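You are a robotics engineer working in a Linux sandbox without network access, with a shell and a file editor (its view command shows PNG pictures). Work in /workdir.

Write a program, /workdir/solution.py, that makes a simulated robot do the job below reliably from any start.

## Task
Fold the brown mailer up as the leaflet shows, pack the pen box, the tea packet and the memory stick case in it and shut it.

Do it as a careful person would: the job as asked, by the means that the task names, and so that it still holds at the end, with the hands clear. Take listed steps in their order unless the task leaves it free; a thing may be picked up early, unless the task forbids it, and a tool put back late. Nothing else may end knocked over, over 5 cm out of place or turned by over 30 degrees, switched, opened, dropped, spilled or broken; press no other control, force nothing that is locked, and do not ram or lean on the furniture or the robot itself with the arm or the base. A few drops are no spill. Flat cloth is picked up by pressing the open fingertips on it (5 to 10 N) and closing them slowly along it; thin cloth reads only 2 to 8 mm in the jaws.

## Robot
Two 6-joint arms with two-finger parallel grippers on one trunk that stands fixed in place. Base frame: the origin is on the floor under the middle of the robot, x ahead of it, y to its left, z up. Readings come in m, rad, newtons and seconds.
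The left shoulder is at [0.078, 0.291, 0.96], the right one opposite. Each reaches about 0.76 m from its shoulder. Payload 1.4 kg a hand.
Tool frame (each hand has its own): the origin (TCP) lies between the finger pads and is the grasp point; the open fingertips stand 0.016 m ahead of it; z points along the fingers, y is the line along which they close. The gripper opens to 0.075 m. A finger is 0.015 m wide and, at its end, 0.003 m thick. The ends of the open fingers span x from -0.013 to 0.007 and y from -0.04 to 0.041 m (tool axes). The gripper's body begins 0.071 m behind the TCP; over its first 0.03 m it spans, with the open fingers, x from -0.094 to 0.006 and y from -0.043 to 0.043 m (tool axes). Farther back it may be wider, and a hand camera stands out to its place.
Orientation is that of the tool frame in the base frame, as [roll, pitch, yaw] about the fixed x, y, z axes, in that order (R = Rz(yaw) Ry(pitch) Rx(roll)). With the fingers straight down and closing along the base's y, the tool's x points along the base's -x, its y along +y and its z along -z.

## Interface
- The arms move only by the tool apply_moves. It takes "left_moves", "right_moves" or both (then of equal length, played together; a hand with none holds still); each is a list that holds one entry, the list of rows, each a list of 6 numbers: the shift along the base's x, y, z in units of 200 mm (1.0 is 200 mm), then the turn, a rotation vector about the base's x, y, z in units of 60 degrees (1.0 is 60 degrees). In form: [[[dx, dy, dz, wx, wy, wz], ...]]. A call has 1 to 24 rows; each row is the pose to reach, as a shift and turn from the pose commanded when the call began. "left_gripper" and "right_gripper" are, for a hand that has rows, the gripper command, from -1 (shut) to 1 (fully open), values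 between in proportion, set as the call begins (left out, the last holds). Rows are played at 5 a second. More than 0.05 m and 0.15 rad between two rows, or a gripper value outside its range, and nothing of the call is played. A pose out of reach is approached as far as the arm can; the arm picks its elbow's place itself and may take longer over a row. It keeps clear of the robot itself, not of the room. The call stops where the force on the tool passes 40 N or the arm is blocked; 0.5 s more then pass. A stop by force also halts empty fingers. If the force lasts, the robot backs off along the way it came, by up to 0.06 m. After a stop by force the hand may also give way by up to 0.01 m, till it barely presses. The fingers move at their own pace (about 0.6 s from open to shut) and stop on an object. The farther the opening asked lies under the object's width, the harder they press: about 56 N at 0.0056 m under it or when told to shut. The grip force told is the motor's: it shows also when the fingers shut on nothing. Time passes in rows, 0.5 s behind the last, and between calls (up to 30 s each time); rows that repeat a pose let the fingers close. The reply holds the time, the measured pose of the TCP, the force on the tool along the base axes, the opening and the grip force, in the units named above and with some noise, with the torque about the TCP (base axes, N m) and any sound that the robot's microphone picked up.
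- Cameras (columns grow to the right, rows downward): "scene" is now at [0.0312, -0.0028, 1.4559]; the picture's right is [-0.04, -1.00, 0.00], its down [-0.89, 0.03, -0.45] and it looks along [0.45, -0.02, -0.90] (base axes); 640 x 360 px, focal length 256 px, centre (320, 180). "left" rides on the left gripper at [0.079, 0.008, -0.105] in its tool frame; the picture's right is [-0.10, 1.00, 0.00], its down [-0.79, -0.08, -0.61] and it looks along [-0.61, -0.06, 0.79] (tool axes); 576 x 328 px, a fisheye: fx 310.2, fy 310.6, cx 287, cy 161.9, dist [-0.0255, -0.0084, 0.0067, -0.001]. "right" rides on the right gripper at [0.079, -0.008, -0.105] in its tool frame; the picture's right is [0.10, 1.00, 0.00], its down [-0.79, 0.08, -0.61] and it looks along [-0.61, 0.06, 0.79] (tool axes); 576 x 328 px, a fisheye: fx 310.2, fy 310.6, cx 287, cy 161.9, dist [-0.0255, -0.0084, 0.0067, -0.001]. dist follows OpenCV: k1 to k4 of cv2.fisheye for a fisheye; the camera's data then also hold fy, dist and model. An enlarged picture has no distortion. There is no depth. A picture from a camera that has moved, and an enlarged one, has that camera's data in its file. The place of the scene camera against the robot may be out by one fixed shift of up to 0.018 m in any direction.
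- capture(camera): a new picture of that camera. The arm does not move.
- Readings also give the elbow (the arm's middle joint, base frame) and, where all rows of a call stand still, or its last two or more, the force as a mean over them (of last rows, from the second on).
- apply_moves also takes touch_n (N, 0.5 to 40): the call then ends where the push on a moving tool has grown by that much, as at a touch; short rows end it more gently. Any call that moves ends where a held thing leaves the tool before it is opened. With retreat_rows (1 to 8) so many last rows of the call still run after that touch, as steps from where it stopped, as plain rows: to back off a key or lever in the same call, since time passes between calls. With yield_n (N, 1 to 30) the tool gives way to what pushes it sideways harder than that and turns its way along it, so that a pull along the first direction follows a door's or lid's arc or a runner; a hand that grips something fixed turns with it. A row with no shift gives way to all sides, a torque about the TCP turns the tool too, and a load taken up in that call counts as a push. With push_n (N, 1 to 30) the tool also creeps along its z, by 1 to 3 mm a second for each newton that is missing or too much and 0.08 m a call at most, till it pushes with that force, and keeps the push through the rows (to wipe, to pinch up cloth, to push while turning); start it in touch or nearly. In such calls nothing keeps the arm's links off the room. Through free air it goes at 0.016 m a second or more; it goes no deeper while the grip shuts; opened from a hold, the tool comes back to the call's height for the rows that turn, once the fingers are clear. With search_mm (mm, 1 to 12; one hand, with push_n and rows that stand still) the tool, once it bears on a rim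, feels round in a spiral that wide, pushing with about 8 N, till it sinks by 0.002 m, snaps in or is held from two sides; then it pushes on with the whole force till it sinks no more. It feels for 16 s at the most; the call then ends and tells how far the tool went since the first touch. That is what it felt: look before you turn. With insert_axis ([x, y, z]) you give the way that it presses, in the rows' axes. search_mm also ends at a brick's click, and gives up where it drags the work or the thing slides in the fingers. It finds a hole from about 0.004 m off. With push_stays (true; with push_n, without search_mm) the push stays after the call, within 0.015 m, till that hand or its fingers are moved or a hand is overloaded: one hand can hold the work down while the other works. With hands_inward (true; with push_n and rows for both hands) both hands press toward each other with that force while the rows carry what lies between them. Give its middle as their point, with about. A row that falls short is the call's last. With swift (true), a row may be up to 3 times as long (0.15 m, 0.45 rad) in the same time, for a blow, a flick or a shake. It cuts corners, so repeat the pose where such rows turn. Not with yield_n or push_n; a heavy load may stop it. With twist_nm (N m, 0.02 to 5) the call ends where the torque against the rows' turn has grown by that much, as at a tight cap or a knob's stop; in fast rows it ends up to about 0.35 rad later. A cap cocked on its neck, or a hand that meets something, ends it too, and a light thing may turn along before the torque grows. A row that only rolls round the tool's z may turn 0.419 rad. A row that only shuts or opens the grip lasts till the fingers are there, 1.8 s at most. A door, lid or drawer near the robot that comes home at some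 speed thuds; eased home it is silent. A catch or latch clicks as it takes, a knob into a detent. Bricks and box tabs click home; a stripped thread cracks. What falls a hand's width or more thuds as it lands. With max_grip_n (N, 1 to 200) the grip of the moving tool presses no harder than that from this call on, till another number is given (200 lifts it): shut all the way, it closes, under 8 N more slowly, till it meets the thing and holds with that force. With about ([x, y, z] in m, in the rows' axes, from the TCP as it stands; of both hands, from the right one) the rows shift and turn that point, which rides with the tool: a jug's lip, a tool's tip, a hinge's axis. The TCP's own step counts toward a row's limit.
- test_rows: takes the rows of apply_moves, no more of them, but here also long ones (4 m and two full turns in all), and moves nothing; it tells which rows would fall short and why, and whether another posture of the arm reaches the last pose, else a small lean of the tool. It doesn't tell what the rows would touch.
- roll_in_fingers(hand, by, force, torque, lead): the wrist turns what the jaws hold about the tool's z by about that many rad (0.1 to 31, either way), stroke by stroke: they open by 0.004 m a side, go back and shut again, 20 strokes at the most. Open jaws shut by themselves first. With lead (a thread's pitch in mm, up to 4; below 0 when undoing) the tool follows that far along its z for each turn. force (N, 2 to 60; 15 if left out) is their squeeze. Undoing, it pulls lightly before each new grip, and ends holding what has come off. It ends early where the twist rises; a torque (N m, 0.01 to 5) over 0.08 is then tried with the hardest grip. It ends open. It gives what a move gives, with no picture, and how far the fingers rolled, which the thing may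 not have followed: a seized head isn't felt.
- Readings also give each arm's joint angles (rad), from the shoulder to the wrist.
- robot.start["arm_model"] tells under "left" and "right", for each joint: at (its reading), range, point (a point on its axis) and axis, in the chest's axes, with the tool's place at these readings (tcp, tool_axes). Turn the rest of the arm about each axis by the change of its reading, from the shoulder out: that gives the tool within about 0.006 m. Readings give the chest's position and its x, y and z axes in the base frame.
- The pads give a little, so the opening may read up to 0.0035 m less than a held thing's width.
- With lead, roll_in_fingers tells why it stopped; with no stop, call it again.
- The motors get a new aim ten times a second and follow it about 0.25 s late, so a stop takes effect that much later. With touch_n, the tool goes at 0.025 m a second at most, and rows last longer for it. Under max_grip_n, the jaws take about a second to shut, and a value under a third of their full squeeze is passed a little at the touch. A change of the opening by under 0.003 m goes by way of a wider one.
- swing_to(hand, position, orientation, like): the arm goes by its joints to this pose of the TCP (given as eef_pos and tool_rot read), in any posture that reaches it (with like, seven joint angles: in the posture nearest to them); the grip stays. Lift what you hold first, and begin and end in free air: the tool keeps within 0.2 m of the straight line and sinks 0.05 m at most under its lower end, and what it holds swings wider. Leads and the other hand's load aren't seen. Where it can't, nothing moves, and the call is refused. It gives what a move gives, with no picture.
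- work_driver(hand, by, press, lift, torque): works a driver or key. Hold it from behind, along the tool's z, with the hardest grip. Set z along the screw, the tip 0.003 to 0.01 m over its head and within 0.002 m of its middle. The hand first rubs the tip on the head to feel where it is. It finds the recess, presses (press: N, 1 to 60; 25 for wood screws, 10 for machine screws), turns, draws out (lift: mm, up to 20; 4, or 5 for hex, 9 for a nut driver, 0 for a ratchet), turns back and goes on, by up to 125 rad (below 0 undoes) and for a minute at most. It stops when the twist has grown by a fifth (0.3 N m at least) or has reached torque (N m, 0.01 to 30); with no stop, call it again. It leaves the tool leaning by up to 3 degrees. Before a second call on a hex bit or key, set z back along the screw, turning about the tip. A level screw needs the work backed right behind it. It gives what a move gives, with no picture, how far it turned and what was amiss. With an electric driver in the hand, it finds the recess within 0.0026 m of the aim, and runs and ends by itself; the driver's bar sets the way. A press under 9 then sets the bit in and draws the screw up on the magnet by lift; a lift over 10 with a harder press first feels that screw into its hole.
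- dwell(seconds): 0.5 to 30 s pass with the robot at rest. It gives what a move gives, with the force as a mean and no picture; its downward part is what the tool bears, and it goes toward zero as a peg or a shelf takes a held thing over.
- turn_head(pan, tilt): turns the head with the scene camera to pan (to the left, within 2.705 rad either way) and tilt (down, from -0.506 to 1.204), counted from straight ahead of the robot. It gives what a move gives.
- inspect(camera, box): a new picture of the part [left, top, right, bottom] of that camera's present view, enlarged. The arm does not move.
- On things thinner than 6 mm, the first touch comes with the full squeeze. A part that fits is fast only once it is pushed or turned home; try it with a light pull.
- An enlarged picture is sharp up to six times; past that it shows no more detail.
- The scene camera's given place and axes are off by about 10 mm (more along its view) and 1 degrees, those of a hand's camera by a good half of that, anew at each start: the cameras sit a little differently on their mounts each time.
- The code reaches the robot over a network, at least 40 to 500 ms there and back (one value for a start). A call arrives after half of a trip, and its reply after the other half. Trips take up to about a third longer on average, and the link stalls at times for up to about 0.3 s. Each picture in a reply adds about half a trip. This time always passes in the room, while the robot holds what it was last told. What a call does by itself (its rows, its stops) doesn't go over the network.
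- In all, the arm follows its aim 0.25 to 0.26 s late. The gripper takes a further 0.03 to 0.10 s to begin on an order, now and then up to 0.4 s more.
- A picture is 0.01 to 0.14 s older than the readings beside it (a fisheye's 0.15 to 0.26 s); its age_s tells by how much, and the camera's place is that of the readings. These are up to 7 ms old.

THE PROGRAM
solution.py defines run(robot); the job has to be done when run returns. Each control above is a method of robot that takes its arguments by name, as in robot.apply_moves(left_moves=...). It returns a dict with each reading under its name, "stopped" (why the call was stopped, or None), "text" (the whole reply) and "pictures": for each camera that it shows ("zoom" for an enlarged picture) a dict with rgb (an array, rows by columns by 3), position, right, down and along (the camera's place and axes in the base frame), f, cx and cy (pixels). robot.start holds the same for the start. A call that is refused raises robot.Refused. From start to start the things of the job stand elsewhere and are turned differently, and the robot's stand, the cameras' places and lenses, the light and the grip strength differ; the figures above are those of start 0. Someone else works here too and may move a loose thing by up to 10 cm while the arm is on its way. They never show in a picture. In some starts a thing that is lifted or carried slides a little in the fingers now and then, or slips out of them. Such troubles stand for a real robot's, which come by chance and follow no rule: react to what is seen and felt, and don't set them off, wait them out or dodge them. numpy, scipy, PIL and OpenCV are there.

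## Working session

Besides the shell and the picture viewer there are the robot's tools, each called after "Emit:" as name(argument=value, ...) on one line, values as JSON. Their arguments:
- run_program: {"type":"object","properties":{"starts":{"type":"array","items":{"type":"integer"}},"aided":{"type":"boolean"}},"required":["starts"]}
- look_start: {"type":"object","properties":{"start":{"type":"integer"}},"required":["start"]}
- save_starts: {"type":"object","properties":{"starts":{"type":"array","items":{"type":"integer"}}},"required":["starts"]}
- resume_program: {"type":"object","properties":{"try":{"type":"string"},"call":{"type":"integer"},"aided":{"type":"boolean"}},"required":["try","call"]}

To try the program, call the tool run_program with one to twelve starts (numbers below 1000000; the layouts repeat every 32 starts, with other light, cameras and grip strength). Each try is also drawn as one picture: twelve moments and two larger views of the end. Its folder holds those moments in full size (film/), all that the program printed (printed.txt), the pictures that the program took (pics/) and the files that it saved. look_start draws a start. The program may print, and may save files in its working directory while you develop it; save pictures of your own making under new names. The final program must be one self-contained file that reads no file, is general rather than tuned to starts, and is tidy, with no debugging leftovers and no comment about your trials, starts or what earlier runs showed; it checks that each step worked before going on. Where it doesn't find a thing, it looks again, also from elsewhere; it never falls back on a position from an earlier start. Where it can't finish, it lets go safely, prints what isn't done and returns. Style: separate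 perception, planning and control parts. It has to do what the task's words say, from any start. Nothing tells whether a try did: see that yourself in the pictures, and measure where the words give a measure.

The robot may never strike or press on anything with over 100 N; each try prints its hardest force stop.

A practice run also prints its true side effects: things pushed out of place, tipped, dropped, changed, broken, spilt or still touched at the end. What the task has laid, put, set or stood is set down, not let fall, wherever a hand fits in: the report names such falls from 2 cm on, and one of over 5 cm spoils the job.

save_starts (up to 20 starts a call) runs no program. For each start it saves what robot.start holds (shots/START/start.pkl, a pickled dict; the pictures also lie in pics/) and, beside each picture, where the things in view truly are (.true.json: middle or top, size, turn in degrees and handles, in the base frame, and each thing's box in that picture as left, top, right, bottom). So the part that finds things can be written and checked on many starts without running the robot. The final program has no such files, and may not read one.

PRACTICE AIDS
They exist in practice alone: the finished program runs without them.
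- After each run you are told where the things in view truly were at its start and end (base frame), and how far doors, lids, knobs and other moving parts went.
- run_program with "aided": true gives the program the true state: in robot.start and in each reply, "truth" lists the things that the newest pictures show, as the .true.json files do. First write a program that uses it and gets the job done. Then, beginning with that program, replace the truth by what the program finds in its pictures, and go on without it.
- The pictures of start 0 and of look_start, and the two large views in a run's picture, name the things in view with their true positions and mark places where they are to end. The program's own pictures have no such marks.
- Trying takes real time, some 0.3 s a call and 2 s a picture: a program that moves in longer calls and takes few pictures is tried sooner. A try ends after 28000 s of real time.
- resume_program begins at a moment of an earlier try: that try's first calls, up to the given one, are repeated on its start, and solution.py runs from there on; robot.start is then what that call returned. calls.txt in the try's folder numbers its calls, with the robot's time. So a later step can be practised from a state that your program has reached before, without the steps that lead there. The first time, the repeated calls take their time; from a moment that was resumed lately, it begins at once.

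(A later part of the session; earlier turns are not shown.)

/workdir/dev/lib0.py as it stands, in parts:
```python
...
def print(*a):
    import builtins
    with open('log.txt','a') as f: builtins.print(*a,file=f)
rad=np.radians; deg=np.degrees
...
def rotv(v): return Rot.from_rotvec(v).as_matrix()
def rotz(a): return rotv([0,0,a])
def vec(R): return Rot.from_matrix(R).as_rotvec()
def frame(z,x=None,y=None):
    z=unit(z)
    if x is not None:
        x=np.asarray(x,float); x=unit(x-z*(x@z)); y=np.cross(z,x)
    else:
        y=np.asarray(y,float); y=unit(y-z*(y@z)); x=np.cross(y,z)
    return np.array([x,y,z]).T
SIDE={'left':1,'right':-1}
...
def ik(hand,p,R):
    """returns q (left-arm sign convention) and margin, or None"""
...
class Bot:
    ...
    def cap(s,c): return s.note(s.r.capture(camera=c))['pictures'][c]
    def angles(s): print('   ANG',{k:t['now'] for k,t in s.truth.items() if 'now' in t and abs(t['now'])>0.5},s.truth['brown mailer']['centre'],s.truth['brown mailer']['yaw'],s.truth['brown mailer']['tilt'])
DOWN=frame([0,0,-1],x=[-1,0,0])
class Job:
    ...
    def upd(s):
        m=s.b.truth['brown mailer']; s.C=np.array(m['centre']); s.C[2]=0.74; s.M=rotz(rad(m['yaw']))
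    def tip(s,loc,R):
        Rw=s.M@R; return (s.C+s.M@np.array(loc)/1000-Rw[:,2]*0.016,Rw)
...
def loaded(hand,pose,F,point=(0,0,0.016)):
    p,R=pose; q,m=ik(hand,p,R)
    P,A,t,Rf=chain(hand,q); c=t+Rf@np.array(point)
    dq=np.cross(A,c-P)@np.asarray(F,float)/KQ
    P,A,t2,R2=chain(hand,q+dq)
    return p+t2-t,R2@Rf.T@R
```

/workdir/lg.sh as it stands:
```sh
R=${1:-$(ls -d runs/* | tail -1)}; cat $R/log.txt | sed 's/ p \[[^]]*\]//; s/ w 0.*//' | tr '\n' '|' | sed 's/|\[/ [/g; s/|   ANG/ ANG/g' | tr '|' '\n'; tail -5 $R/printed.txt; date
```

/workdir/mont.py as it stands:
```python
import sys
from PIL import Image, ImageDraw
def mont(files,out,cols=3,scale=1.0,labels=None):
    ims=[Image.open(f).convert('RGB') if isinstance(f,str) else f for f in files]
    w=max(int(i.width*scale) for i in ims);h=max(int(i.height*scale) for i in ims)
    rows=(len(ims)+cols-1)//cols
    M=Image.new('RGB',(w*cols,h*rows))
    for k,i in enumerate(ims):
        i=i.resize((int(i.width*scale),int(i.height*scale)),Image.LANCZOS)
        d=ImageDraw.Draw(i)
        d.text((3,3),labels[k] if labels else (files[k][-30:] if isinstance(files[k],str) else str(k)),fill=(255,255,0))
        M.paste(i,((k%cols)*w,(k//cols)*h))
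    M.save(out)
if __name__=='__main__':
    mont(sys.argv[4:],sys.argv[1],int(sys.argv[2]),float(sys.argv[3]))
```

```bash
cd /workdir; sh lg.sh
```

```text
   2.6 l err [-3.6  0.7  1.9] [0.2 0.2 0.3] F [-3.1, 0.3, 0.7]
   2.6 r err [0.1 0.1 0. ] [0. 0. 0.] F [-0.7, 0.2, -0.3]
   3.8 l err [  8.7 -12.8  41.7] [-4.3 -0.4  1. ] F [-3.5, 3.3, 17.7]
   9.3 r err [ 1.6  4.3 16.6] [ 1.  -0.3 -0.3] F [0.6, 1.5, 7.0] [  43.3 -131.3    3.9]
  12.7 r err [-27.5  -1.    3.2] [-1.2  4.9  0.1] F [-5.6, -0.9, -0.2] [  45.8 -122.4    4.5]
  14.6 r err [-3.4 -1.9 -3.3] [-0.3  1.  -0.2] F [1.1, 0.9, -0.2] [ 43.5 -93.7  14.8] ANG {} [0.389, 0.117, 0.741] -93.0 0
  16.1 r err [-4.2 -1.  -5. ] [ 0.2  0.7 -0.1] F [-0.5, 0.8, 0.1] [ 44.  -86.7  29.1] ANG {} [0.389, 0.117, 0.741] -93.0 0
  18.9 r err [-2.6  0.7 -3.1] [-0.1  0.3  0.7] F [-1.9, -2.0, 0.0]
  20.3 r err [ 0.1 -0.3 -1.5] [0.1 0.5 0.2] F [1.5, 1.7, -0.9] ANG {} [0.389, 0.117, 0.741] -93.0 0
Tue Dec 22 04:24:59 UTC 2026
```

```bash
cd /workdir; python3 mont.py v/a.png 2 1.0 runs/005_start1/pics/0{06,07,12,13}_zoom.png runs/004_start1/pics/00{7,8}_zoom.png; python3 -c "
from PIL import Image
import numpy as np
a=np.array(Image.open('v/a.png').convert('RGB')).astype(float); Image.fromarray((255*(a/255)**0.55).astype('uint8')).save('v/a.png')"; sh lg.sh runs/016_start9 | head -20
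```

```text
   2.2 l err [ 0.4 -0.8  1.3] [ 0.3 -0.3  0.2] F [-1.3, 0.3, 0.9]
   2.2 r err [0.1 0.  0. ] [0. 0. 0.] F [-0.7, 0.3, -0.2]
   3.2 l err [ 2.6 -8.6 19.9] [-2.4  0.2  0.4] F [-1.3, 3.6, 15.7]
TEST flat-15 0.5541256078865708
   7.7 r err [ 2.5  2.2 13. ] [ 0.6 -0.   0.1] F [0.9, 0.0, 7.8] [146.9 -82.5   3.4]
  11.3 r err [ -8.2 -33.1   0.4] [-7.   2.3  0.8] F [-0.9, -6.2, 1.8] [141.6 -83.6   4.4]
  12.9 r err [ -7.6 -33.1  -5.4] [-7.1  2.2  0.8] F [0.4, -4.6, -0.4] [141.6 -83.2   6.7] ANG 5 2.0
  14.3 r err [ -7.6 -33.1  -5.7] [-7.2  2.4  0.8] F [-0.1, -5.2, 0.3] [141.1 -83.3   9.5] ANG 10 5.4
  15.7 r err [ -7.4 -33.8  -5.4] [-7.2  2.4  0.8] F [-0.1, -5.3, 0.1] [140.3 -83.3  15.7] ANG 20 12.4
  17.1 r err [ -7.  -32.5  -1.5] [-6.8  2.4  0.9] F [-2.0, -6.8, 0.0] [136.9 -83.5  24.7] ANG 30 23.8
  18.5 r err [ -6.2 -31.7   0.7] [-6.3  2.2  0.8] F [0.6, -2.9, 0.4] [133.6 -83.4  31.3] ANG 40 32.1
  19.9 r err [ -4.9 -28.2   5.9] [-5.6  1.7  1.2] F [-1.7, -6.2, 2.2] [126.  -83.4  41.3] ANG 55 47.1
  21.3 r err [ -3.8 -26.9   8.2] [-5.1  1.4  1.3] F [-1.1, -4.8, 3.6] [120.3 -83.5  46.2] ANG 70 56.0 ANG {'right front ear': 25.6} [0.386, 0.118, 0.742] -95.0 0
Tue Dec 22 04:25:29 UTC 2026
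```

View /workdir/v/a.png

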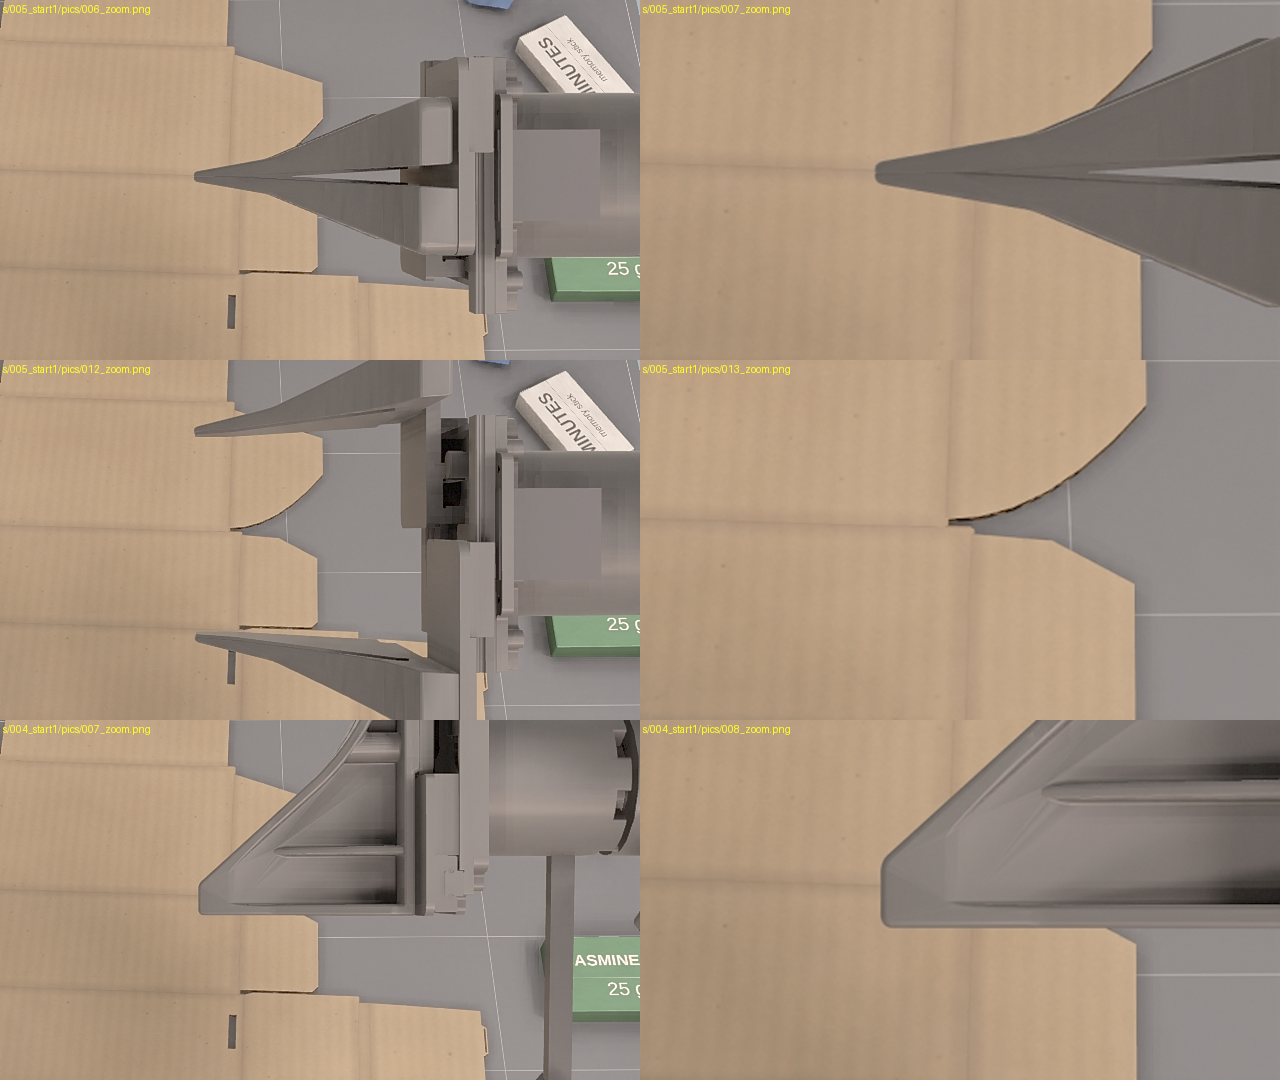

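```bash
cd /workdir; cat > dev/e11.py <<'E'
def trial(b,j,name,part,E,u,R,pt,grip,push=5,down=1,tang=1,h=10,hand='right'):
    """E edge point (mailer mm), u outward, R tool in mailer frame, pt contact point in the tool"""
    j.upd(); M=j.M; E=np.array(E,float); u=np.array(u,float); up=np.array([0,0,1.]); pt=np.array(pt,float)/1000
    Rw=M@R
    def pose(loc): return (j.C+M@loc/1000-Rw@pt,Rw)
    def at():
        p,Rr=b.pose(hand); return M.T@(p+Rr@pt-j.C)*1000
    q,m=ik(hand,*pose(E))
    if q is None or m<0.05: print(name,'no ik',m); return
    g={'rg' if hand=='right' else 'lg':grip}
    go=lambda w,**k: b.go(**{hand:w},quiet=True,**k)
    r=go([pose(E+9*u+45*up),pose(E+9*u+6*up)],**g)
    if r['stopped']: print(name,'stopped'); return
    go(loaded(hand,pose(E+9*u),[0,0,-3],pt)); a0=at()
    go(loaded(hand,pose(E+a0[2]*up),M@(-push*u-down*up),pt),step=0.004); a1=at()
    go([loaded(hand,pose(a1+k*up),M@(-push*u+tang*up),pt) for k in (0,h)],step=0.003); a2=at()
    b.cap(hand); now=b.truth[part]['now']
    print(f'{name:28s} table {(a0-E)@u:5.1f} {a0[2]:4.1f}  push {(a1-E)@u:5.1f} {a1[2]:4.1f}  lift {(a2-E)@u:5.1f} {a2[2]:4.1f}  angle {now}')
    go([pose(a2+5*u+5*up),pose(E+15*u+60*up)],step=0.015)
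    b.cap(hand)
def run(robot):
    b=Bot(robot); j=Job(b); tip=j.tip; M=j.M
    RL=frame([0.6,0,-1],x=[0,-1,0])
    b.go(left=tip([-40,10,40],RL),lg=-1,rg=-1)
    b.go(left=loaded('left',tip([-40,10,4],RL),[0,0,-18]))
    E=[45,-124.6,0];u=[0,-1,0]
    for lean in (0,10,20,30):
        for corner in (0,10,-10):
            R=rotv([-rad(lean),0,0])@rotv([0,rad(corner),0])@rotz(-rad(corner))@frame([0,0,-1],x=[1,0,0])
            trial(b,j,f'closed lean{lean} c{corner}','front wall',E,u,R,(0,0,16),-1)
    for lean in (-5,-15,-30):
        for corner in (0,10):
            R=rotv([-rad(lean),0,0])@rotv([0,rad(corner),0])@rotz(-rad(corner))@frame([0,0,-1],x=[1,0,0])
            trial(b,j,f'open lean{lean} c{corner}','front wall',E,u,R,(0,19,16),0)
E
cat dev/lib0.py dev/e11.py > solution.py
```

```text
(no output)
```

Emit:
run_program(starts=[9], aided=true)

```text
start 9: the program ran to its end; ended at 149 s after 107 calls; force stops 0; side effects: mailer is still touched; picture: runs/019_start9/film.png
truly, at the start (base frame, m): brown mailer middle [0.386, 0.118, 0.741], turned -95.0 degrees; pen box middle [0.492, -0.293, 0.748], turned -81.0 degrees; brown mailer inside top [0.39, 0.118, 0.743], turned -95.0 degrees; tea packet middle [0.329, -0.28, 0.748], turned 95.0 degrees; memory stick case middle [0.601, -0.323, 0.748], turned 50.0 degrees; brown mailer right front ear middle [0.288, 0.01, 0.741], turned to -0.0 degrees (shut 90.0, open 0.0); brown mailer front wall middle [0.297, 0.126, 0.741], turned to 0.0 degrees (shut 90.0, open 0.0); brown mailer right inner wall middle [0.368, -0.089, 0.741], turned to 0.0 degrees (shut 90.0, open 0.0); brown mailer right outer wall middle [0.375, -0.013, 0.741], turned to -0.0 degrees (shut 90.0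, open 0.0); brown mailer right wall top middle [0.372, -0.051, 0.741], turned to 0.0 degrees (shut 90.0, open 0.0); brown mailer right back ear middle [0.464, -0.005, 0.741], turned to 0.0 degrees (shut 90.0, open 0.0); brown mailer left front ear middle [0.308, 0.242, 0.741], turned to -0.0 degrees (shut 90.0, open 0.0); brown mailer back wall middle [0.475, 0.111, 0.741], turned to -0.0 degrees (shut 90.0, open 0.0); brown mailer left outer wall middle [0.397, 0.249, 0.741], turned to -0.0 degrees (shut 90.0, open 0.0); brown mailer left wall top middle [0.4, 0.288, 0.741], turned to 0.0 degrees (shut 90.0, open 0.0); brown mailer left back ear middle [0.483, 0.227, 0.741], turned to 0.0 degrees (shut 90.0, open 0.0)
truly, at the end (base frame, m): brown mailer middle [0.391, 0.116, 0.741], turned -92.0 degrees; pen box middle [0.492, -0.293, 0.748], turned -81.0 degrees; brown mailer inside top [0.395, 0.116, 0.743], turned -92.0 degrees; tea packet middle [0.329, -0.28, 0.748], turned 95.0 degrees; memory stick case middle [0.601, -0.323, 0.748], turned 50.0 degrees; brown mailer left outer wall middle [0.396, 0.247, 0.742], turned to 0.0 degrees (shut 90.0, open 0.0); brown mailer front wall middle [0.302, 0.119, 0.741], turned to 0.0 degrees (shut 90.0, open 0.0); brown mailer right front ear middle [0.3, 0.002, 0.742], turned to 0.2 degrees (shut 90.0, open 0.0); brown mailer left back ear middle [0.483, 0.229, 0.742], turned to 0.0 degrees (shut 90.0, open 0.0); brown mailer back wall middle [0.481, 0.113, 0.741], turned to 0.0 degrees (shut 90.0, open 0.0); brown mailer left front ear middle [0.307, 0.235, 0.742], turned to 0.0 degrees (shut 90.0, open 0.0); brown mailer left wall top middle [0.397, 0.286, 0.742], turned to -0.0 degrees (shut 90.0, open 0.0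); brown mailer left inner wall middle [0.398, 0.324, 0.742], turned to -0.0 degrees (shut 90.0, open 0.0); brown mailer right outer wall middle [0.387, -0.015, 0.742], turned to 0.2 degrees (shut 90.0, open 0.0); brown mailer left lid wing middle [0.572, 0.221, 0.741], turned to 0.0 degrees (shut 90.0, open 0.0); brown mailer lid middle [0.569, 0.11, 0.742], turned to -0.0 degrees (shut 90.0, open 0.0)
truly, parts that move: brown mailer right front ear turns from 90 (shut) to 0 (open) degrees: -0 at the start, -0 to 0.2 on the way, 0.2 at the end; brown mailer front wall turns from 90 (shut) to 0 (open) degrees: 0 at the start, 0 to 5.5 on the way, 0 at the end; brown mailer right inner wall turns from 90 (shut) to 0 (open) degrees: 0 at the start, 0 to 0 on the way, -0 at the end; brown mailer right outer wall turns from 90 (shut) to 0 (open) degrees: -0 at the start, -0 to 0.2 on the way, 0.2 at the end; brown mailer right wall top turns from 90 (shut) to 0 (open) degrees: 0 at the start, 0 to 0 on the way, -0 at the end; brown mailer right back ear turns from 90 (shut) to 0 (open) degrees: 0 at the start, 0 to 0 on the way, 0 at the end; brown mailer left front ear turns from 90 (shut) to 0 (open) degrees: -0 at the start, -0 to -0 on the way, 0 at the end; brown mailer back wall turns from 90 (shut) to 0 (open) degrees: -0 at the start, -0 to -0 on the way, 0 at the end
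```

```bash
cd /workdir; sh lg.sh
```

```text
   2.6 l err [-3.4  0.7  1.2] [ 0.4 -0.   0.1] F [-2.7, 0.2, 0.9]
   2.6 r err [0.1 0.  0. ] [0. 0. 0.] F [-0.6, 0.3, -0.2]
   3.8 l err [ 10.  -15.1  45.2] [-5.5 -0.4  1.5] F [-1.1, 3.3, 20.6]
closed lean0 c0              table  11.2 -3.3  push   7.3 -3.4  lift   6.6 -0.1  angle 0.0
closed lean0 c10             table  11.8 -6.4  push   9.3 -7.3  lift   6.9 -0.7  angle 0.0
closed lean0 c-10            table   9.1  6.7  push  -2.6  7.5  lift -29.4 19.9  angle 0.9
closed lean10 c0             table   8.7  4.2  push  -1.6  4.3  lift  -2.8 10.9  angle 5.5
closed lean10 c10            table   9.6  3.6  push  -1.2  4.2  lift -27.9 15.4  angle 0.0
closed lean10 c-10           table   8.9  6.2  push  -2.5  6.5  lift -27.4 15.6  angle 0.0
closed lean20 c0             table   7.6  3.8  push  -0.8  4.3  lift -23.3 13.6  angle 1.0
closed lean20 c10            table   8.9  3.5  push   0.1  3.5  lift -26.0 13.1  angle 0.0
closed lean20 c-10 no ik -0.06455857287105848
closed lean30 c0 no ik -0.021628035626523934
closed lean30 c10            table   8.4  3.0  push   0.6  3.3  lift -22.4 10.9  angle 0.0
closed lean30 c-10 no ik -0.26537192922432395
open lean-5 c0               table   8.8  5.0  push  -4.9  5.8  lift  -6.1 12.2  angle 5.0
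open lean-5 c10              table   9.4  5.3  push  -5.5  7.7  lift -34.5 23.3  angle 0.0
open lean-15 c0              table   8.7  6.1  push  -4.4  6.8  lift -29.2 22.4  angle 0.0
open lean-15 c10             table  10.3  5.9  push  -4.8  7.3  lift -30.4 24.3  angle 0.0
open lean-30 c0              table   8.7  8.2  push  -4.1  9.4  lift -26.1 25.9  angle 0.0
open lean-30 c10             table  10.5  7.5  push   6.6  8.7  lift -16.6 27.0  angle 0.0
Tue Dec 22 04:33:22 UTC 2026
```

```bash
cd /workdir; python3 - <<'E'
s=open('dev/e11.py').read()
s=s[:s.index('def run')]
s+='''def run(robot):
    b=Bot(robot); j=Job(b); tip=j.tip; M=j.M
    RL=frame([0.4,0,-1],x=[0,-1,0])
    b.go(left=tip([-30,10,40],RL),lg=-1,rg=-1,quiet=True)
    b.go(left=loaded('left',tip([-30,10,4],RL),[0,0,-26]),step=0.01)
    E=[50,-124.6,0];u=[0,-1,0]
    for lean in (-10,0,10,20):
        for push in (6,12):
            R=rotv([-rad(lean),0,0])@frame([0,0,-1],x=[1,0,0])
            trial(b,j,f'closed lean{lean} p{push}','front wall',E,u,R,(0,0,16),-1,push=push,h=16)
    for lean in (-5,-15):
        for push in (6,12):
            R=rotv([-rad(lean),0,0])@frame([0,0,-1],x=[1,0,0])
            trial(b,j,f'open lean{lean} p{push}','front wall',E,u,R,(0,28,16),0.5,push=push,h=16)
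    E=[242,0,0];u=[1,0,0]
    for lean in (-10,0,10,20):
        R=rotv([0,-rad(lean),0])@frame([0,0,-1],x=[0,-1,0])
        trial(b,j,f'strip lean{lean}','right outer wall',E,u,R,(0,0,16),-1,push=5,h=16); b.angles()
    for lean in (0,10,20):
        R=rotv([0,-rad(lean),0])@frame([0,0,-1],x=[1,0,0])
        trial(b,j,f'strip edge-on lean{-lean}','right outer wall',E,u,rotv([0,rad(lean+20),0])@frame([0,0,-1],x=[1,0,0]),(-7,0,16),-1,push=5,h=16); b.angles()
'''
open('dev/e11.py','w').write(s)
E
cat dev/lib0.py dev/e11.py > solution.py
```

```text
(no output)
```

Emit:
run_program(starts=[29], aided=true)

```text
start 29: the program crashed; ended at 80 s after 48 calls; force stops 0; side effects: mailer is still touched; picture: runs/020_start29/film.png
truly, at the start (base frame, m): brown mailer middle [0.448, 0.111, 0.741], turned -100.0 degrees; pen box middle [0.336, -0.317, 0.748], turned -100.0 degrees; brown mailer inside top [0.452, 0.11, 0.743], turned -100.0 degrees; tea packet middle [0.444, -0.365, 0.748], turned -54.0 degrees; memory stick case middle [0.576, -0.372, 0.748], turned 43.0 degrees; brown mailer right front ear middle [0.341, 0.011, 0.741], turned to -0.0 degrees (shut 90.0, open 0.0); brown mailer front wall middle [0.36, 0.126, 0.741], turned to 0.0 degrees (shut 90.0, open 0.0); brown mailer right outer wall middle [0.425, -0.018, 0.741], turned to -0.0 degrees (shut 90.0, open 0.0); brown mailer right wall top middle [0.419, -0.057, 0.741], turned to 0.0 degrees (shut 90.0, open 0.0); brown mailer right inner wall middle [0.412, -0.094, 0.741], turned to 0.0 degrees (shut 90.0, open 0.0); brown mailer left front ear middle [0.381, 0.241, 0.741], turned to -0.0 degrees (shut 90.0, open 0.0); brown mailer right back ear middle [0.515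, -0.019, 0.741], turned to 0.0 degrees (shut 90.0, open 0.0); brown mailer back wall middle [0.536, 0.096, 0.741], turned to -0.0 degrees (shut 90.0, open 0.0); brown mailer left outer wall middle [0.47, 0.241, 0.741], turned to -0.0 degrees (shut 90.0, open 0.0); brown mailer left wall top middle [0.477, 0.279, 0.741], turned to 0.0 degrees (shut 90.0, open 0.0); brown mailer left back ear middle [0.554, 0.211, 0.741], turned to 0.0 degrees (shut 90.0, open 0.0)
truly, at the end (base frame, m): brown mailer middle [0.488, 0.112, 0.741], turned -81.0 degrees; pen box middle [0.336, -0.317, 0.748], turned -100.0 degrees; brown mailer inside top [0.492, 0.113, 0.743], turned -81.0 degrees; tea packet middle [0.444, -0.365, 0.748], turned -54.0 degrees; memory stick case middle [0.576, -0.372, 0.748], turned 43.0 degrees; brown mailer front wall middle [0.4, 0.097, 0.741], turned to 0.0 degrees (shut 90.0, open 0.0); brown mailer left outer wall middle [0.466, 0.242, 0.742], turned to 0.5 degrees (shut 90.0, open 0.0); brown mailer right front ear middle [0.42, -0.017, 0.742], turned to 0.0 degrees (shut 90.0, open 0.0); brown mailer right outer wall middle [0.509, -0.018, 0.742], turned to 0.2 degrees (shut 90.0, open 0.0); brown mailer back wall middle [0.576, 0.127, 0.742], turned to 0.0 degrees (shut 90.0, open 0.0); brown mailer left front ear middle [0.382, 0.212, 0.742], turned to 0.0 degrees (shut 90.0, open 0.0); brown mailer left back ear middle [0.555, 0.241, 0.742], turned to 0.0 degrees (shut 90.0, open 0.0); brown mailer left wall top middle [0.46, 0.28, 0.742], turned to -0.3 degrees (shut 90.0, open 0.0); brown mailer right wall top middle [0.516, -0.056, 0.742], turned to -0.2 degrees (shut 90.0, open 0.0); brown mailer right back ear middle [0.594, 0.012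, 0.742], turned to 0.0 degrees (shut 90.0, open 0.0); brown mailer left inner wall middle [0.453, 0.318, 0.742], turned to -0.3 degrees (shut 90.0, open 0.0)
truly, parts that move: brown mailer right front ear turns from 90 (shut) to 0 (open) degrees: -0 at the start, -0 to -0 on the way, 0 at the end; brown mailer front wall turns from 90 (shut) to 0 (open) degrees: 0 at the start, 0 to 8.3 on the way, 0 at the end; brown mailer right outer wall turns from 90 (shut) to 0 (open) degrees: -0 at the start, -0 to 0.5 on the way, 0.2 at the end; brown mailer right wall top turns from 90 (shut) to 0 (open) degrees: 0 at the start, -0.2 to 0 on the way, -0.2 at the end; brown mailer right inner wall turns from 90 (shut) to 0 (open) degrees: 0 at the start, 0 to 0 on the way, -0 at the end; brown mailer left front ear turns from 90 (shut) to 0 (open) degrees: -0 at the start, -0 to -0 on the way, 0 at the end; brown mailer right back ear turns from 90 (shut) to 0 (open) degrees: 0 at the start, 0 to 0 on the way, 0 at the end; brown mailer back wall turns from 90 (shut) to 0 (open) degrees: -0 at the start, -0 to 0.1 on the way, 0 at the end
Traceback (most recent call last):
  File "solution.py", line 168, in run
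    trial(b,j,f'open lean{lean} p{push}','front wall',E,u,R,(0,28,16),0.5,push=push,h=16)
    ~~~~~^^^^^^^^^^^^^^^^^^^^^^^^^^^^^^^^^^^^^^^^^^^^^^^^^^^^^^^^^^^^^^^^^^^^^^^^^^^^^^^^
  File "solution.py", line 150, in trial
    go([loaded(hand,pose(a1+k*up),M@(-push*u+tang*up),pt) for k in (0,h)],step=0.003); a2=at()
        ~~~~~~^^^^^^^^^^^^^^^^^^^^^^^^^^^^^^^^^^^^^^^^^^^
  File "solution.py", line 131, in loaded
    P,A,t,Rf=chain(hand,q); c=t+Rf@np.array(point)
             ~~~~~^^^^^^^^
  File "solution.py", line 121, in chain
    for p,w,d in zip(P,A,q-q0):
                         ~^~~
TypeError: unsupported operand type(s) for -: 'NoneType' and 'float'
```

```bash
cd /workdir; sh lg.sh
```

```text
   5.8 l err [ 24.3 -23.   73. ] [-6.6 -2.9  1.7] F [-0.5, 0.2, 25.9]
closed lean-10 p6            table   8.3  4.6  push  -3.4  4.6  lift -34.6 28.4  angle 0.3
closed lean-10 p12           table   9.2  4.2  push -20.5  5.1  lift -91.2 37.8  angle 0.0
  !! ['right hand out of reach, approached as far as the arm can: row 4 (row 4: the arm would meet the other arm; short by 0.012 m and 0.0 rad)']
closed lean0 p6              table  11.8  2.9  push  -2.8  3.7  lift  -4.0 14.6  angle 8.3
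closed lean0 p12             table  11.7  3.1  push -13.1  5.4  lift -81.5 37.3  angle 0.0
  !! ['right hand out of reach, approached as far as the arm can: row 2 (row 2: the arm would meet the other arm; short by 0.007 m and 0.14 rad)']
closed lean10 p6             table   8.3  3.1  push  -1.7  3.6  lift  -2.6 11.3  angle 5.7
  !! ['right hand out of reach, approached as far as the arm can: row 17 (row 17: the arm would meet the other arm; short by 0.005 m and 0.017 rad)']
  !! ['right hand out of reach, approached as far as the arm can: row 1 (row 1: the arm would meet the other arm; short by 0.003 m and 0.017 rad)']
closed lean10 p12            table  12.9  3.4  push  -2.0  3.4  lift  -2.1  3.7  angle 0.2
closed lean20 p6 no ik -0.2508395354035453
closed lean20 p12 no ik -0.2508395354035453
             ~~~~~^^^^^^^^
  File "solution.py", line 121, in chain
    for p,w,d in zip(P,A,q-q0):
                         ~^~~
TypeError: unsupported operand type(s) for -: 'NoneType' and 'float'
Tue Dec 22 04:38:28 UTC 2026
```

```bash
cd /workdir; python3 - <<'E'
s=open('dev/e11.py').read()
s=s[:s.index('def run')]
s=s.replace("""    go([loaded(hand,pose(a1+k*up),M@(-push*u+tang*up),pt) for k in (0,h)],step=0.003); a2=at()
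    b.cap(hand); now=b.truth[part]['now']
""","""    now=[]
    for k in (0,h/2,h):
        go(loaded(hand,pose(a1+k*up),M@(-push*u+tang*up),pt),step=0.003); a2=at()
        b.cap(hand); now.append((round(float(a2[2]-a1[2]),1),b.truth[part]['now']))
        if (a2-a1)@u<-10: break
""")
s+='''def run(robot):
    b=Bot(robot); j=Job(b); tip=j.tip; M=j.M
    RL=frame([0.6,0,-1],x=[0,-1,0])
    b.go(left=tip([-25,25,40],RL),lg=-1,rg=-1,quiet=True)
    b.go(left=loaded('left',tip([-25,25,4],RL),[0,0,-24]),step=0.01)
    E=[25,-124.6,0];u=[0,-1,0]
    for lean in (-8,2,12):
        for tilt,yaw in ((0,0),(12,15),(-12,-15),(-25,-15),(-12,-35)):
            R=rotv([-rad(lean),0,0])@rotv([0,rad(tilt),0])@rotz(rad(yaw))@frame([0,0,-1],x=[1,0,0])
            try: trial(b,j,f'closed lean{lean} t{tilt} y{yaw}','front wall',E,u,R,(6*np.sign(yaw),0,16),-1,push=6,h=18)
            except TypeError: print('no ik')
'''
open('dev/e11.py','w').write(s)
E
cat dev/lib0.py dev/e11.py > solution.py
```

```text
(no output)
```

Emit:
run_program(starts=[29], aided=true)

```text
start 29: the program ran to its end; ended at 58 s after 45 calls; force stops 0; side effects: mailer is still touched; picture: runs/021_start29/film.png
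truly, at the start (base frame, m): brown mailer middle [0.448, 0.111, 0.741], turned -100.0 degrees; pen box middle [0.336, -0.317, 0.748], turned -100.0 degrees; brown mailer inside top [0.452, 0.11, 0.743], turned -100.0 degrees; tea packet middle [0.444, -0.365, 0.748], turned -54.0 degrees; memory stick case middle [0.576, -0.372, 0.748], turned 43.0 degrees; brown mailer right front ear middle [0.341, 0.011, 0.741], turned to -0.0 degrees (shut 90.0, open 0.0); brown mailer front wall middle [0.36, 0.126, 0.741], turned to 0.0 degrees (shut 90.0, open 0.0); brown mailer right outer wall middle [0.425, -0.018, 0.741], turned to -0.0 degrees (shut 90.0, open 0.0); brown mailer right wall top middle [0.419, -0.057, 0.741], turned to 0.0 degrees (shut 90.0, open 0.0); brown mailer right inner wall middle [0.412, -0.094, 0.741], turned to 0.0 degrees (shut 90.0, open 0.0); brown mailer left front ear middle [0.381, 0.241, 0.741], turned to -0.0 degrees (shut 90.0, open 0.0); brown mailer right back ear middle [0.515, -0.019, 0.741], turned to 0.0 degrees (shut 90.0, open 0.0); brown mailer back wall middle [0.536, 0.096, 0.741], turned to -0.0 degrees (shut 90.0, open 0.0); brown mailer left outer wall middle [0.47, 0.241, 0.741], turned to -0.0 degrees (shut 90.0, open 0.0); brown mailer left wall top middle [0.477, 0.279, 0.741], turned to 0.0 degrees (shut 90.0, open 0.0); brown mailer left back ear middle [0.554, 0.211, 0.741], turned to 0.0 degrees (shut 90.0, open 0.0)
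truly, at the end (base frame, m): brown mailer middle [0.448, 0.111, 0.741], turned -100.0 degrees; pen box middle [0.336, -0.317, 0.748], turned -100.0 degrees; brown mailer inside top [0.452, 0.11, 0.743], turned -100.0 degrees; tea packet middle [0.444, -0.365, 0.748], turned -54.0 degrees; memory stick case middle [0.576, -0.372, 0.748], turned 43.0 degrees; brown mailer front wall middle [0.36, 0.126, 0.741], turned to 0.0 degrees (shut 90.0, open 0.0); brown mailer back wall middle [0.536, 0.096, 0.741], turned to 0.0 degrees (shut 90.0, open 0.0); brown mailer left outer wall middle [0.47, 0.24, 0.741], turned to 0.0 degrees (shut 90.0, open 0.0); brown mailer left back ear middle [0.554, 0.211, 0.742], turned to 0.0 degrees (shut 90.0, open 0.0); brown mailer right front ear middle [0.342, 0.011, 0.742], turned to 0.0 degrees (shut 90.0, open 0.0); brown mailer left front ear middle [0.381, 0.24, 0.742], turned to 0.0 degrees (shut 90.0, open 0.0); brown mailer left wall top middle [0.476, 0.279, 0.742], turned to -0.0 degrees (shut 90.0, open 0.0); brown mailer left inner wall middle [0.483, 0.316, 0.742], turned to -0.0 degrees (shut 90.0, open 0.0); brown mailer lid middle [0.623, 0.081, 0.742], turned to -0.0 degrees (shut 90.0, open 0.0); brown mailer right outer wall middle [0.426, -0.019, 0.742], turned to 0.0 degrees (shut 90.0, open 0.0); brown mailer left lid wing middle [0.641, 0.19, 0.742], turned to 0.0 degrees (shut 90.0, open 0.0)
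truly, parts that move: brown mailer right front ear turns from 90 (shut) to 0 (open) degrees: -0 at the start, -0 to -0 on the way, 0 at the end; brown mailer front wall turns from 90 (shut) to 0 (open) degrees: 0 at the start, 0 to 12.5 on the way, 0 at the end; brown mailer right outer wall turns from 90 (shut) to 0 (open) degrees: -0 at the start, -0 to -0 on the way, 0 at the end; brown mailer right wall top turns from 90 (shut) to 0 (open) degrees: 0 at the start, 0 to 0 on the way, -0 at the end; brown mailer right inner wall turns from 90 (shut) to 0 (open) degrees: 0 at the start, 0 to 0 on the way, 0 at the end; brown mailer left front ear turns from 90 (shut) to 0 (open) degrees: -0 at the start, -0 to -0 on the way, 0 at the end; brown mailer right back ear turns from 90 (shut) to 0 (open) degrees: 0 at the start, 0 to 0 on the way, 0 at the end; brown mailer back wall turns from 90 (shut) to 0 (open) degrees: -0 at the start, -0 to -0 on the way, 0 at the end
```

```bash
cd /workdir; sh lg.sh
```

```text
   6.0 l err [ 22.8 -25.2  78.4] [-8.1 -1.5  2.5] F [-0.9, 0.7, 23.8]
  !! ['right hand out of reach, approached as far as the arm can: row 23 (row 23: the arm would meet the other arm; short by 0.005 m and 0.017 rad)']
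  !! ['right hand out of reach, approached as far as the arm can: row 2 (row 2: the arm would meet the other arm; short by 0.004 m and 0.0 rad)']
closed lean-8 t0 y0          table   9.0  5.2  push  -3.5  5.1  lift  -4.4 11.3  angle [(0.7, 0.1), (6.0, 4.3), (6.2, 4.4)]
  !! ['right hand out of reach, approached as far as the arm can: row 2 (row 2: the arm would meet the other arm; short by 0.004 m and 0.0 rad)']
  !! ['right hand out of reach, approached as far as the arm can: row 1 (row 1: the arm would meet the other arm; short by 0.011 m and 0.087 rad)']
closed lean-8 t12 y15        table  -4.1  6.6  push -35.4 14.8  lift -76.7 36.4  angle [(21.6, 0.0)]
  !! ['right hand out of reach, approached as far as the arm can: row 1 (row 1: the arm would meet the other arm; short by 0.006 m and 0.052 rad)']
closed lean-8 t-12 y-15 no ik -0.24596085307767024
closed lean-8 t-25 y-15 no ik -0.7598209606556261
closed lean-8 t-12 y-35 no ik -0.2302687376017709
  !! ['right hand out of reach, approached as far as the arm can: row 1 (row 1: the arm would meet the other arm; short by 0.019 m and 0.122 rad)']
  !! ['right hand out of reach, approached as far as the arm can: row 10 (row 10: the arm would meet the other arm; short by 0.006 m and 0.017 rad)']
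no ik
closed lean2 t12 y15         table   2.2  2.5  push  -3.4  2.6  lift  -4.6  9.6  angle [(1.1, -0.0), (1.4, 0.1), (7.0, 4.5)]
  !! ['right hand out of reach, approached as far as the arm can: row 7 (row 7: the arm would meet the other arm; short by 0.005 m and 0.0 rad)']
closed lean2 t-12 y-15 no ik -0.38221878729607583
closed lean2 t-25 y-15 no ik -0.8685399127132887
closed lean2 t-12 y-35 no ik -0.37580552914929455
closed lean12 t0 y0 no ik -0.11069405775812502
  !! ['right hand out of reach, approached as far as the arm can: row 1 (row 1: the arm would meet the other arm; short by 0.007 m and 0.07 rad)']
closed lean12 t12 y15        table   9.8  3.6  push  -2.7  4.2  lift  -5.2 18.9  angle [(2.6, 2.8), (9.0, 8.1), (14.7, 12.5)]
  !! ['right hand out of reach, approached as far as the arm can: row 4 (row 4: the arm would meet the other arm; short by 0.004 m and 0.0 rad)']
closed lean12 t-12 y-15 no ik -0.5424468332961352
closed lean12 t-25 y-15 no ik -0.999567784376727
closed lean12 t-12 y-35 no ik -0.5437207918498277
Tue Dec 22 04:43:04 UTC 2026
```

```bash
cd /workdir; cat > dev/e12.py <<'E'
def run(robot):
    b=Bot(robot); rng=np.random.default_rng(1); data=[]
    def rows(h,poses):
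        p0,R0=b.cmd[h]; return [[list((p-p0)/0.2)+list(vec(R@R0.T)/rad(60)) for p,R in poses]]
    def rndR(h,lean=0.7):
        return rotv([*rng.uniform(-lean,lean,2),0])@rotz(SIDE[h]*-0.7+rng.uniform(-1.8,1.8))@DOWN
    for k in range(6):
        while True:
            L=(np.array([0.40,0.08,0.80]),rndR('left',0.5))
            if ik('left',*L)[1]>0.2 and (L[1][1,2]<0): break
        b.go(left=[(np.array([0.38,0.15,0.9]),L[1]),L],right=(np.array([0.36,-0.33,0.9]),DOWN),lg=-1 if k<4 else 1,rg=-1 if k%2==0 else 1,quiet=True)
        n=0
        while n<22:
            R=rndR('right'); a=rng.uniform(-1.0,1.0); d=np.array([np.sin(a),-np.cos(a),0])
            B=L[0]+rng.uniform(-0.04,0.04,3); A=B+d*0.28
            if min(ik('right',A+(B-A)*t,R)[1] for t in np.linspace(0,1,8))<0.1 or A[0]<0.27: continue
            r=robot.test_rows(right_moves=rows('right',[(A,R),(B,R)])); n+=1
            data.append(dict(kind='arm',L=b.cmd['left'],Lm=b.pose('left'),A=A,B=B,R=R,w=(b.last['left_gripper_width'],b.last['right_gripper_width']),text=r['text']))
    b.go(left=(np.array([0.36,0.35,0.9]),DOWN),rg=-1,quiet=True)
    n=0
    while n<50:
        R=rndR('right'); A=np.array([0.40,rng.uniform(-0.25,0.05),rng.uniform(0.755,0.82)]); B=A-[0.27,0,0]
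        if min(ik('right',A+(B-A)*t,R)[1] for t in np.linspace(0,0.8,8))<0.05: continue
        r=robot.test_rows(right_moves=rows('right',[(A,R),(B,R)])); n+=1
        data.append(dict(kind='body',A=A,B=B,R=R,w=(0,0),text=r['text']))
    pickle.dump(data,open('clear.pkl','wb'))
    for d in data[:3]+data[-3:]: print(d['text'])
E
cat dev/lib0.py dev/e12.py > solution.py
```

```text
(no output)
```

Emit:
run_program(starts=[29])

```text
start 29: the program ran to its end; ended at 40 s after 189 calls; force stops 0; side effects: none; picture: runs/022_start29/film.png
truly, at the start (base frame, m): brown mailer middle [0.448, 0.111, 0.741], turned -100.0 degrees; pen box middle [0.336, -0.317, 0.748], turned -100.0 degrees; brown mailer inside top [0.452, 0.11, 0.743], turned -100.0 degrees; tea packet middle [0.444, -0.365, 0.748], turned -54.0 degrees; memory stick case middle [0.576, -0.372, 0.748], turned 43.0 degrees; brown mailer right front ear middle [0.341, 0.011, 0.741], turned to -0.0 degrees (shut 90.0, open 0.0); brown mailer front wall middle [0.36, 0.126, 0.741], turned to 0.0 degrees (shut 90.0, open 0.0); brown mailer right outer wall middle [0.425, -0.018, 0.741], turned to -0.0 degrees (shut 90.0, open 0.0); brown mailer right wall top middle [0.419, -0.057, 0.741], turned to 0.0 degrees (shut 90.0, open 0.0); brown mailer right inner wall middle [0.412, -0.094, 0.741], turned to 0.0 degrees (shut 90.0, open 0.0); brown mailer left front ear middle [0.381, 0.241, 0.741], turned to -0.0 degrees (shut 90.0, open 0.0); brown mailer right back ear middle [0.515, -0.019, 0.741], turned to 0.0 degrees (shut 90.0, open 0.0); brown mailer back wall middle [0.536, 0.096, 0.741], turned to -0.0 degrees (shut 90.0, open 0.0); brown mailer left outer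 wall middle [0.47, 0.241, 0.741], turned to -0.0 degrees (shut 90.0, open 0.0); brown mailer left wall top middle [0.477, 0.279, 0.741], turned to 0.0 degrees (shut 90.0, open 0.0); brown mailer left back ear middle [0.554, 0.211, 0.741], turned to 0.0 degrees (shut 90.0, open 0.0)
truly, at the end (base frame, m): brown mailer middle [0.448, 0.111, 0.741], turned -100.0 degrees; pen box middle [0.336, -0.317, 0.748], turned -100.0 degrees; brown mailer inside top [0.452, 0.11, 0.743], turned -100.0 degrees; tea packet middle [0.444, -0.365, 0.748], turned -54.0 degrees; memory stick case middle [0.576, -0.372, 0.748], turned 43.0 degrees; brown mailer left front ear middle [0.381, 0.241, 0.741], turned to -0.0 degrees (shut 90.0, open 0.0); brown mailer left inner wall middle [0.483, 0.317, 0.741], turned to 0.0 degrees (shut 90.0, open 0.0); brown mailer left wall top middle [0.477, 0.279, 0.741], turned to 0.0 degrees (shut 90.0, open 0.0); brown mailer left outer wall middle [0.47, 0.241, 0.741], turned to -0.0 degrees (shut 90.0, open 0.0); brown mailer front wall middle [0.36, 0.126, 0.741], turned to 0.0 degrees (shut 90.0, open 0.0); brown mailer left back ear middle [0.554, 0.211, 0.741], turned to 0.0 degrees (shut 90.0, open 0.0); brown mailer right inner wall middle [0.412, -0.094, 0.741], turned to 0.0 degrees (shut 90.0, open 0.0); red t-shirt middle [0.53, 0.578, 0.77]; brown mailer right wall top middle [0.419, -0.057, 0.741], turned to 0.0 degrees (shut 90.0, open 0.0); brown mailer back wall middle [0.536, 0.096, 0.741], turned to -0.0 degrees (shut 90.0, open 0.0); brown mailer right outer wall middle [0.425, -0.018, 0.741], turned to -0.0 degrees (shut 90.0, open 0.0)
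truly, parts that move: brown mailer right front ear turns from 90 (shut) to 0 (open) degrees: -0 at the start, -0 to -0 on the way, -0 at the end; brown mailer front wall turns from 90 (shut) to 0 (open) degrees: 0 at the start, 0 to 0 on the way, 0 at the end; brown mailer right outer wall turns from 90 (shut) to 0 (open) degrees: -0 at the start, -0 to -0 on the way, -0 at the end; brown mailer right wall top turns from 90 (shut) to 0 (open) degrees: 0 at the start, 0 to 0 on the way, 0 at the end; brown mailer right inner wall turns from 90 (shut) to 0 (open) degrees: 0 at the start, 0 to 0 on the way, 0 at the end; brown mailer left front ear turns from 90 (shut) to 0 (open) degrees: -0 at the start, -0 to -0 on the way, -0 at the end; brown mailer right back ear turns from 90 (shut) to 0 (open) degrees: 0 at the start, 0 to 0 on the way, 0 at the end; brown mailer back wall turns from 90 (shut) to 0 (open) degrees: -0 at the start, -0 to -0 on the way, -0 at the end
```

```bash
cd /workdir; sh lg.sh
```

```text
every row is in reach
right hand would fall short: row 2 (row 2: the arm would meet the other arm; short by 0.098 m and 0.0 rad; another posture of the arm reaches the last pose)
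every row is in reach
right hand would fall short: row 2 (row 2: the arm would meet the robot's body; short by 0.116 m and 0.0 rad; no clear posture reaches the last pose from here)
right hand would fall short: row 2 (row 2: the arm would meet the robot's body; short by 0.139 m and 0.0 rad; no clear posture reaches the last pose from here)
right hand would fall short: row 2 (row 2: the arm would meet the robot's body; short by 0.067 m and 0.0 rad; no clear posture reaches the last pose from here)
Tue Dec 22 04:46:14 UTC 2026
```

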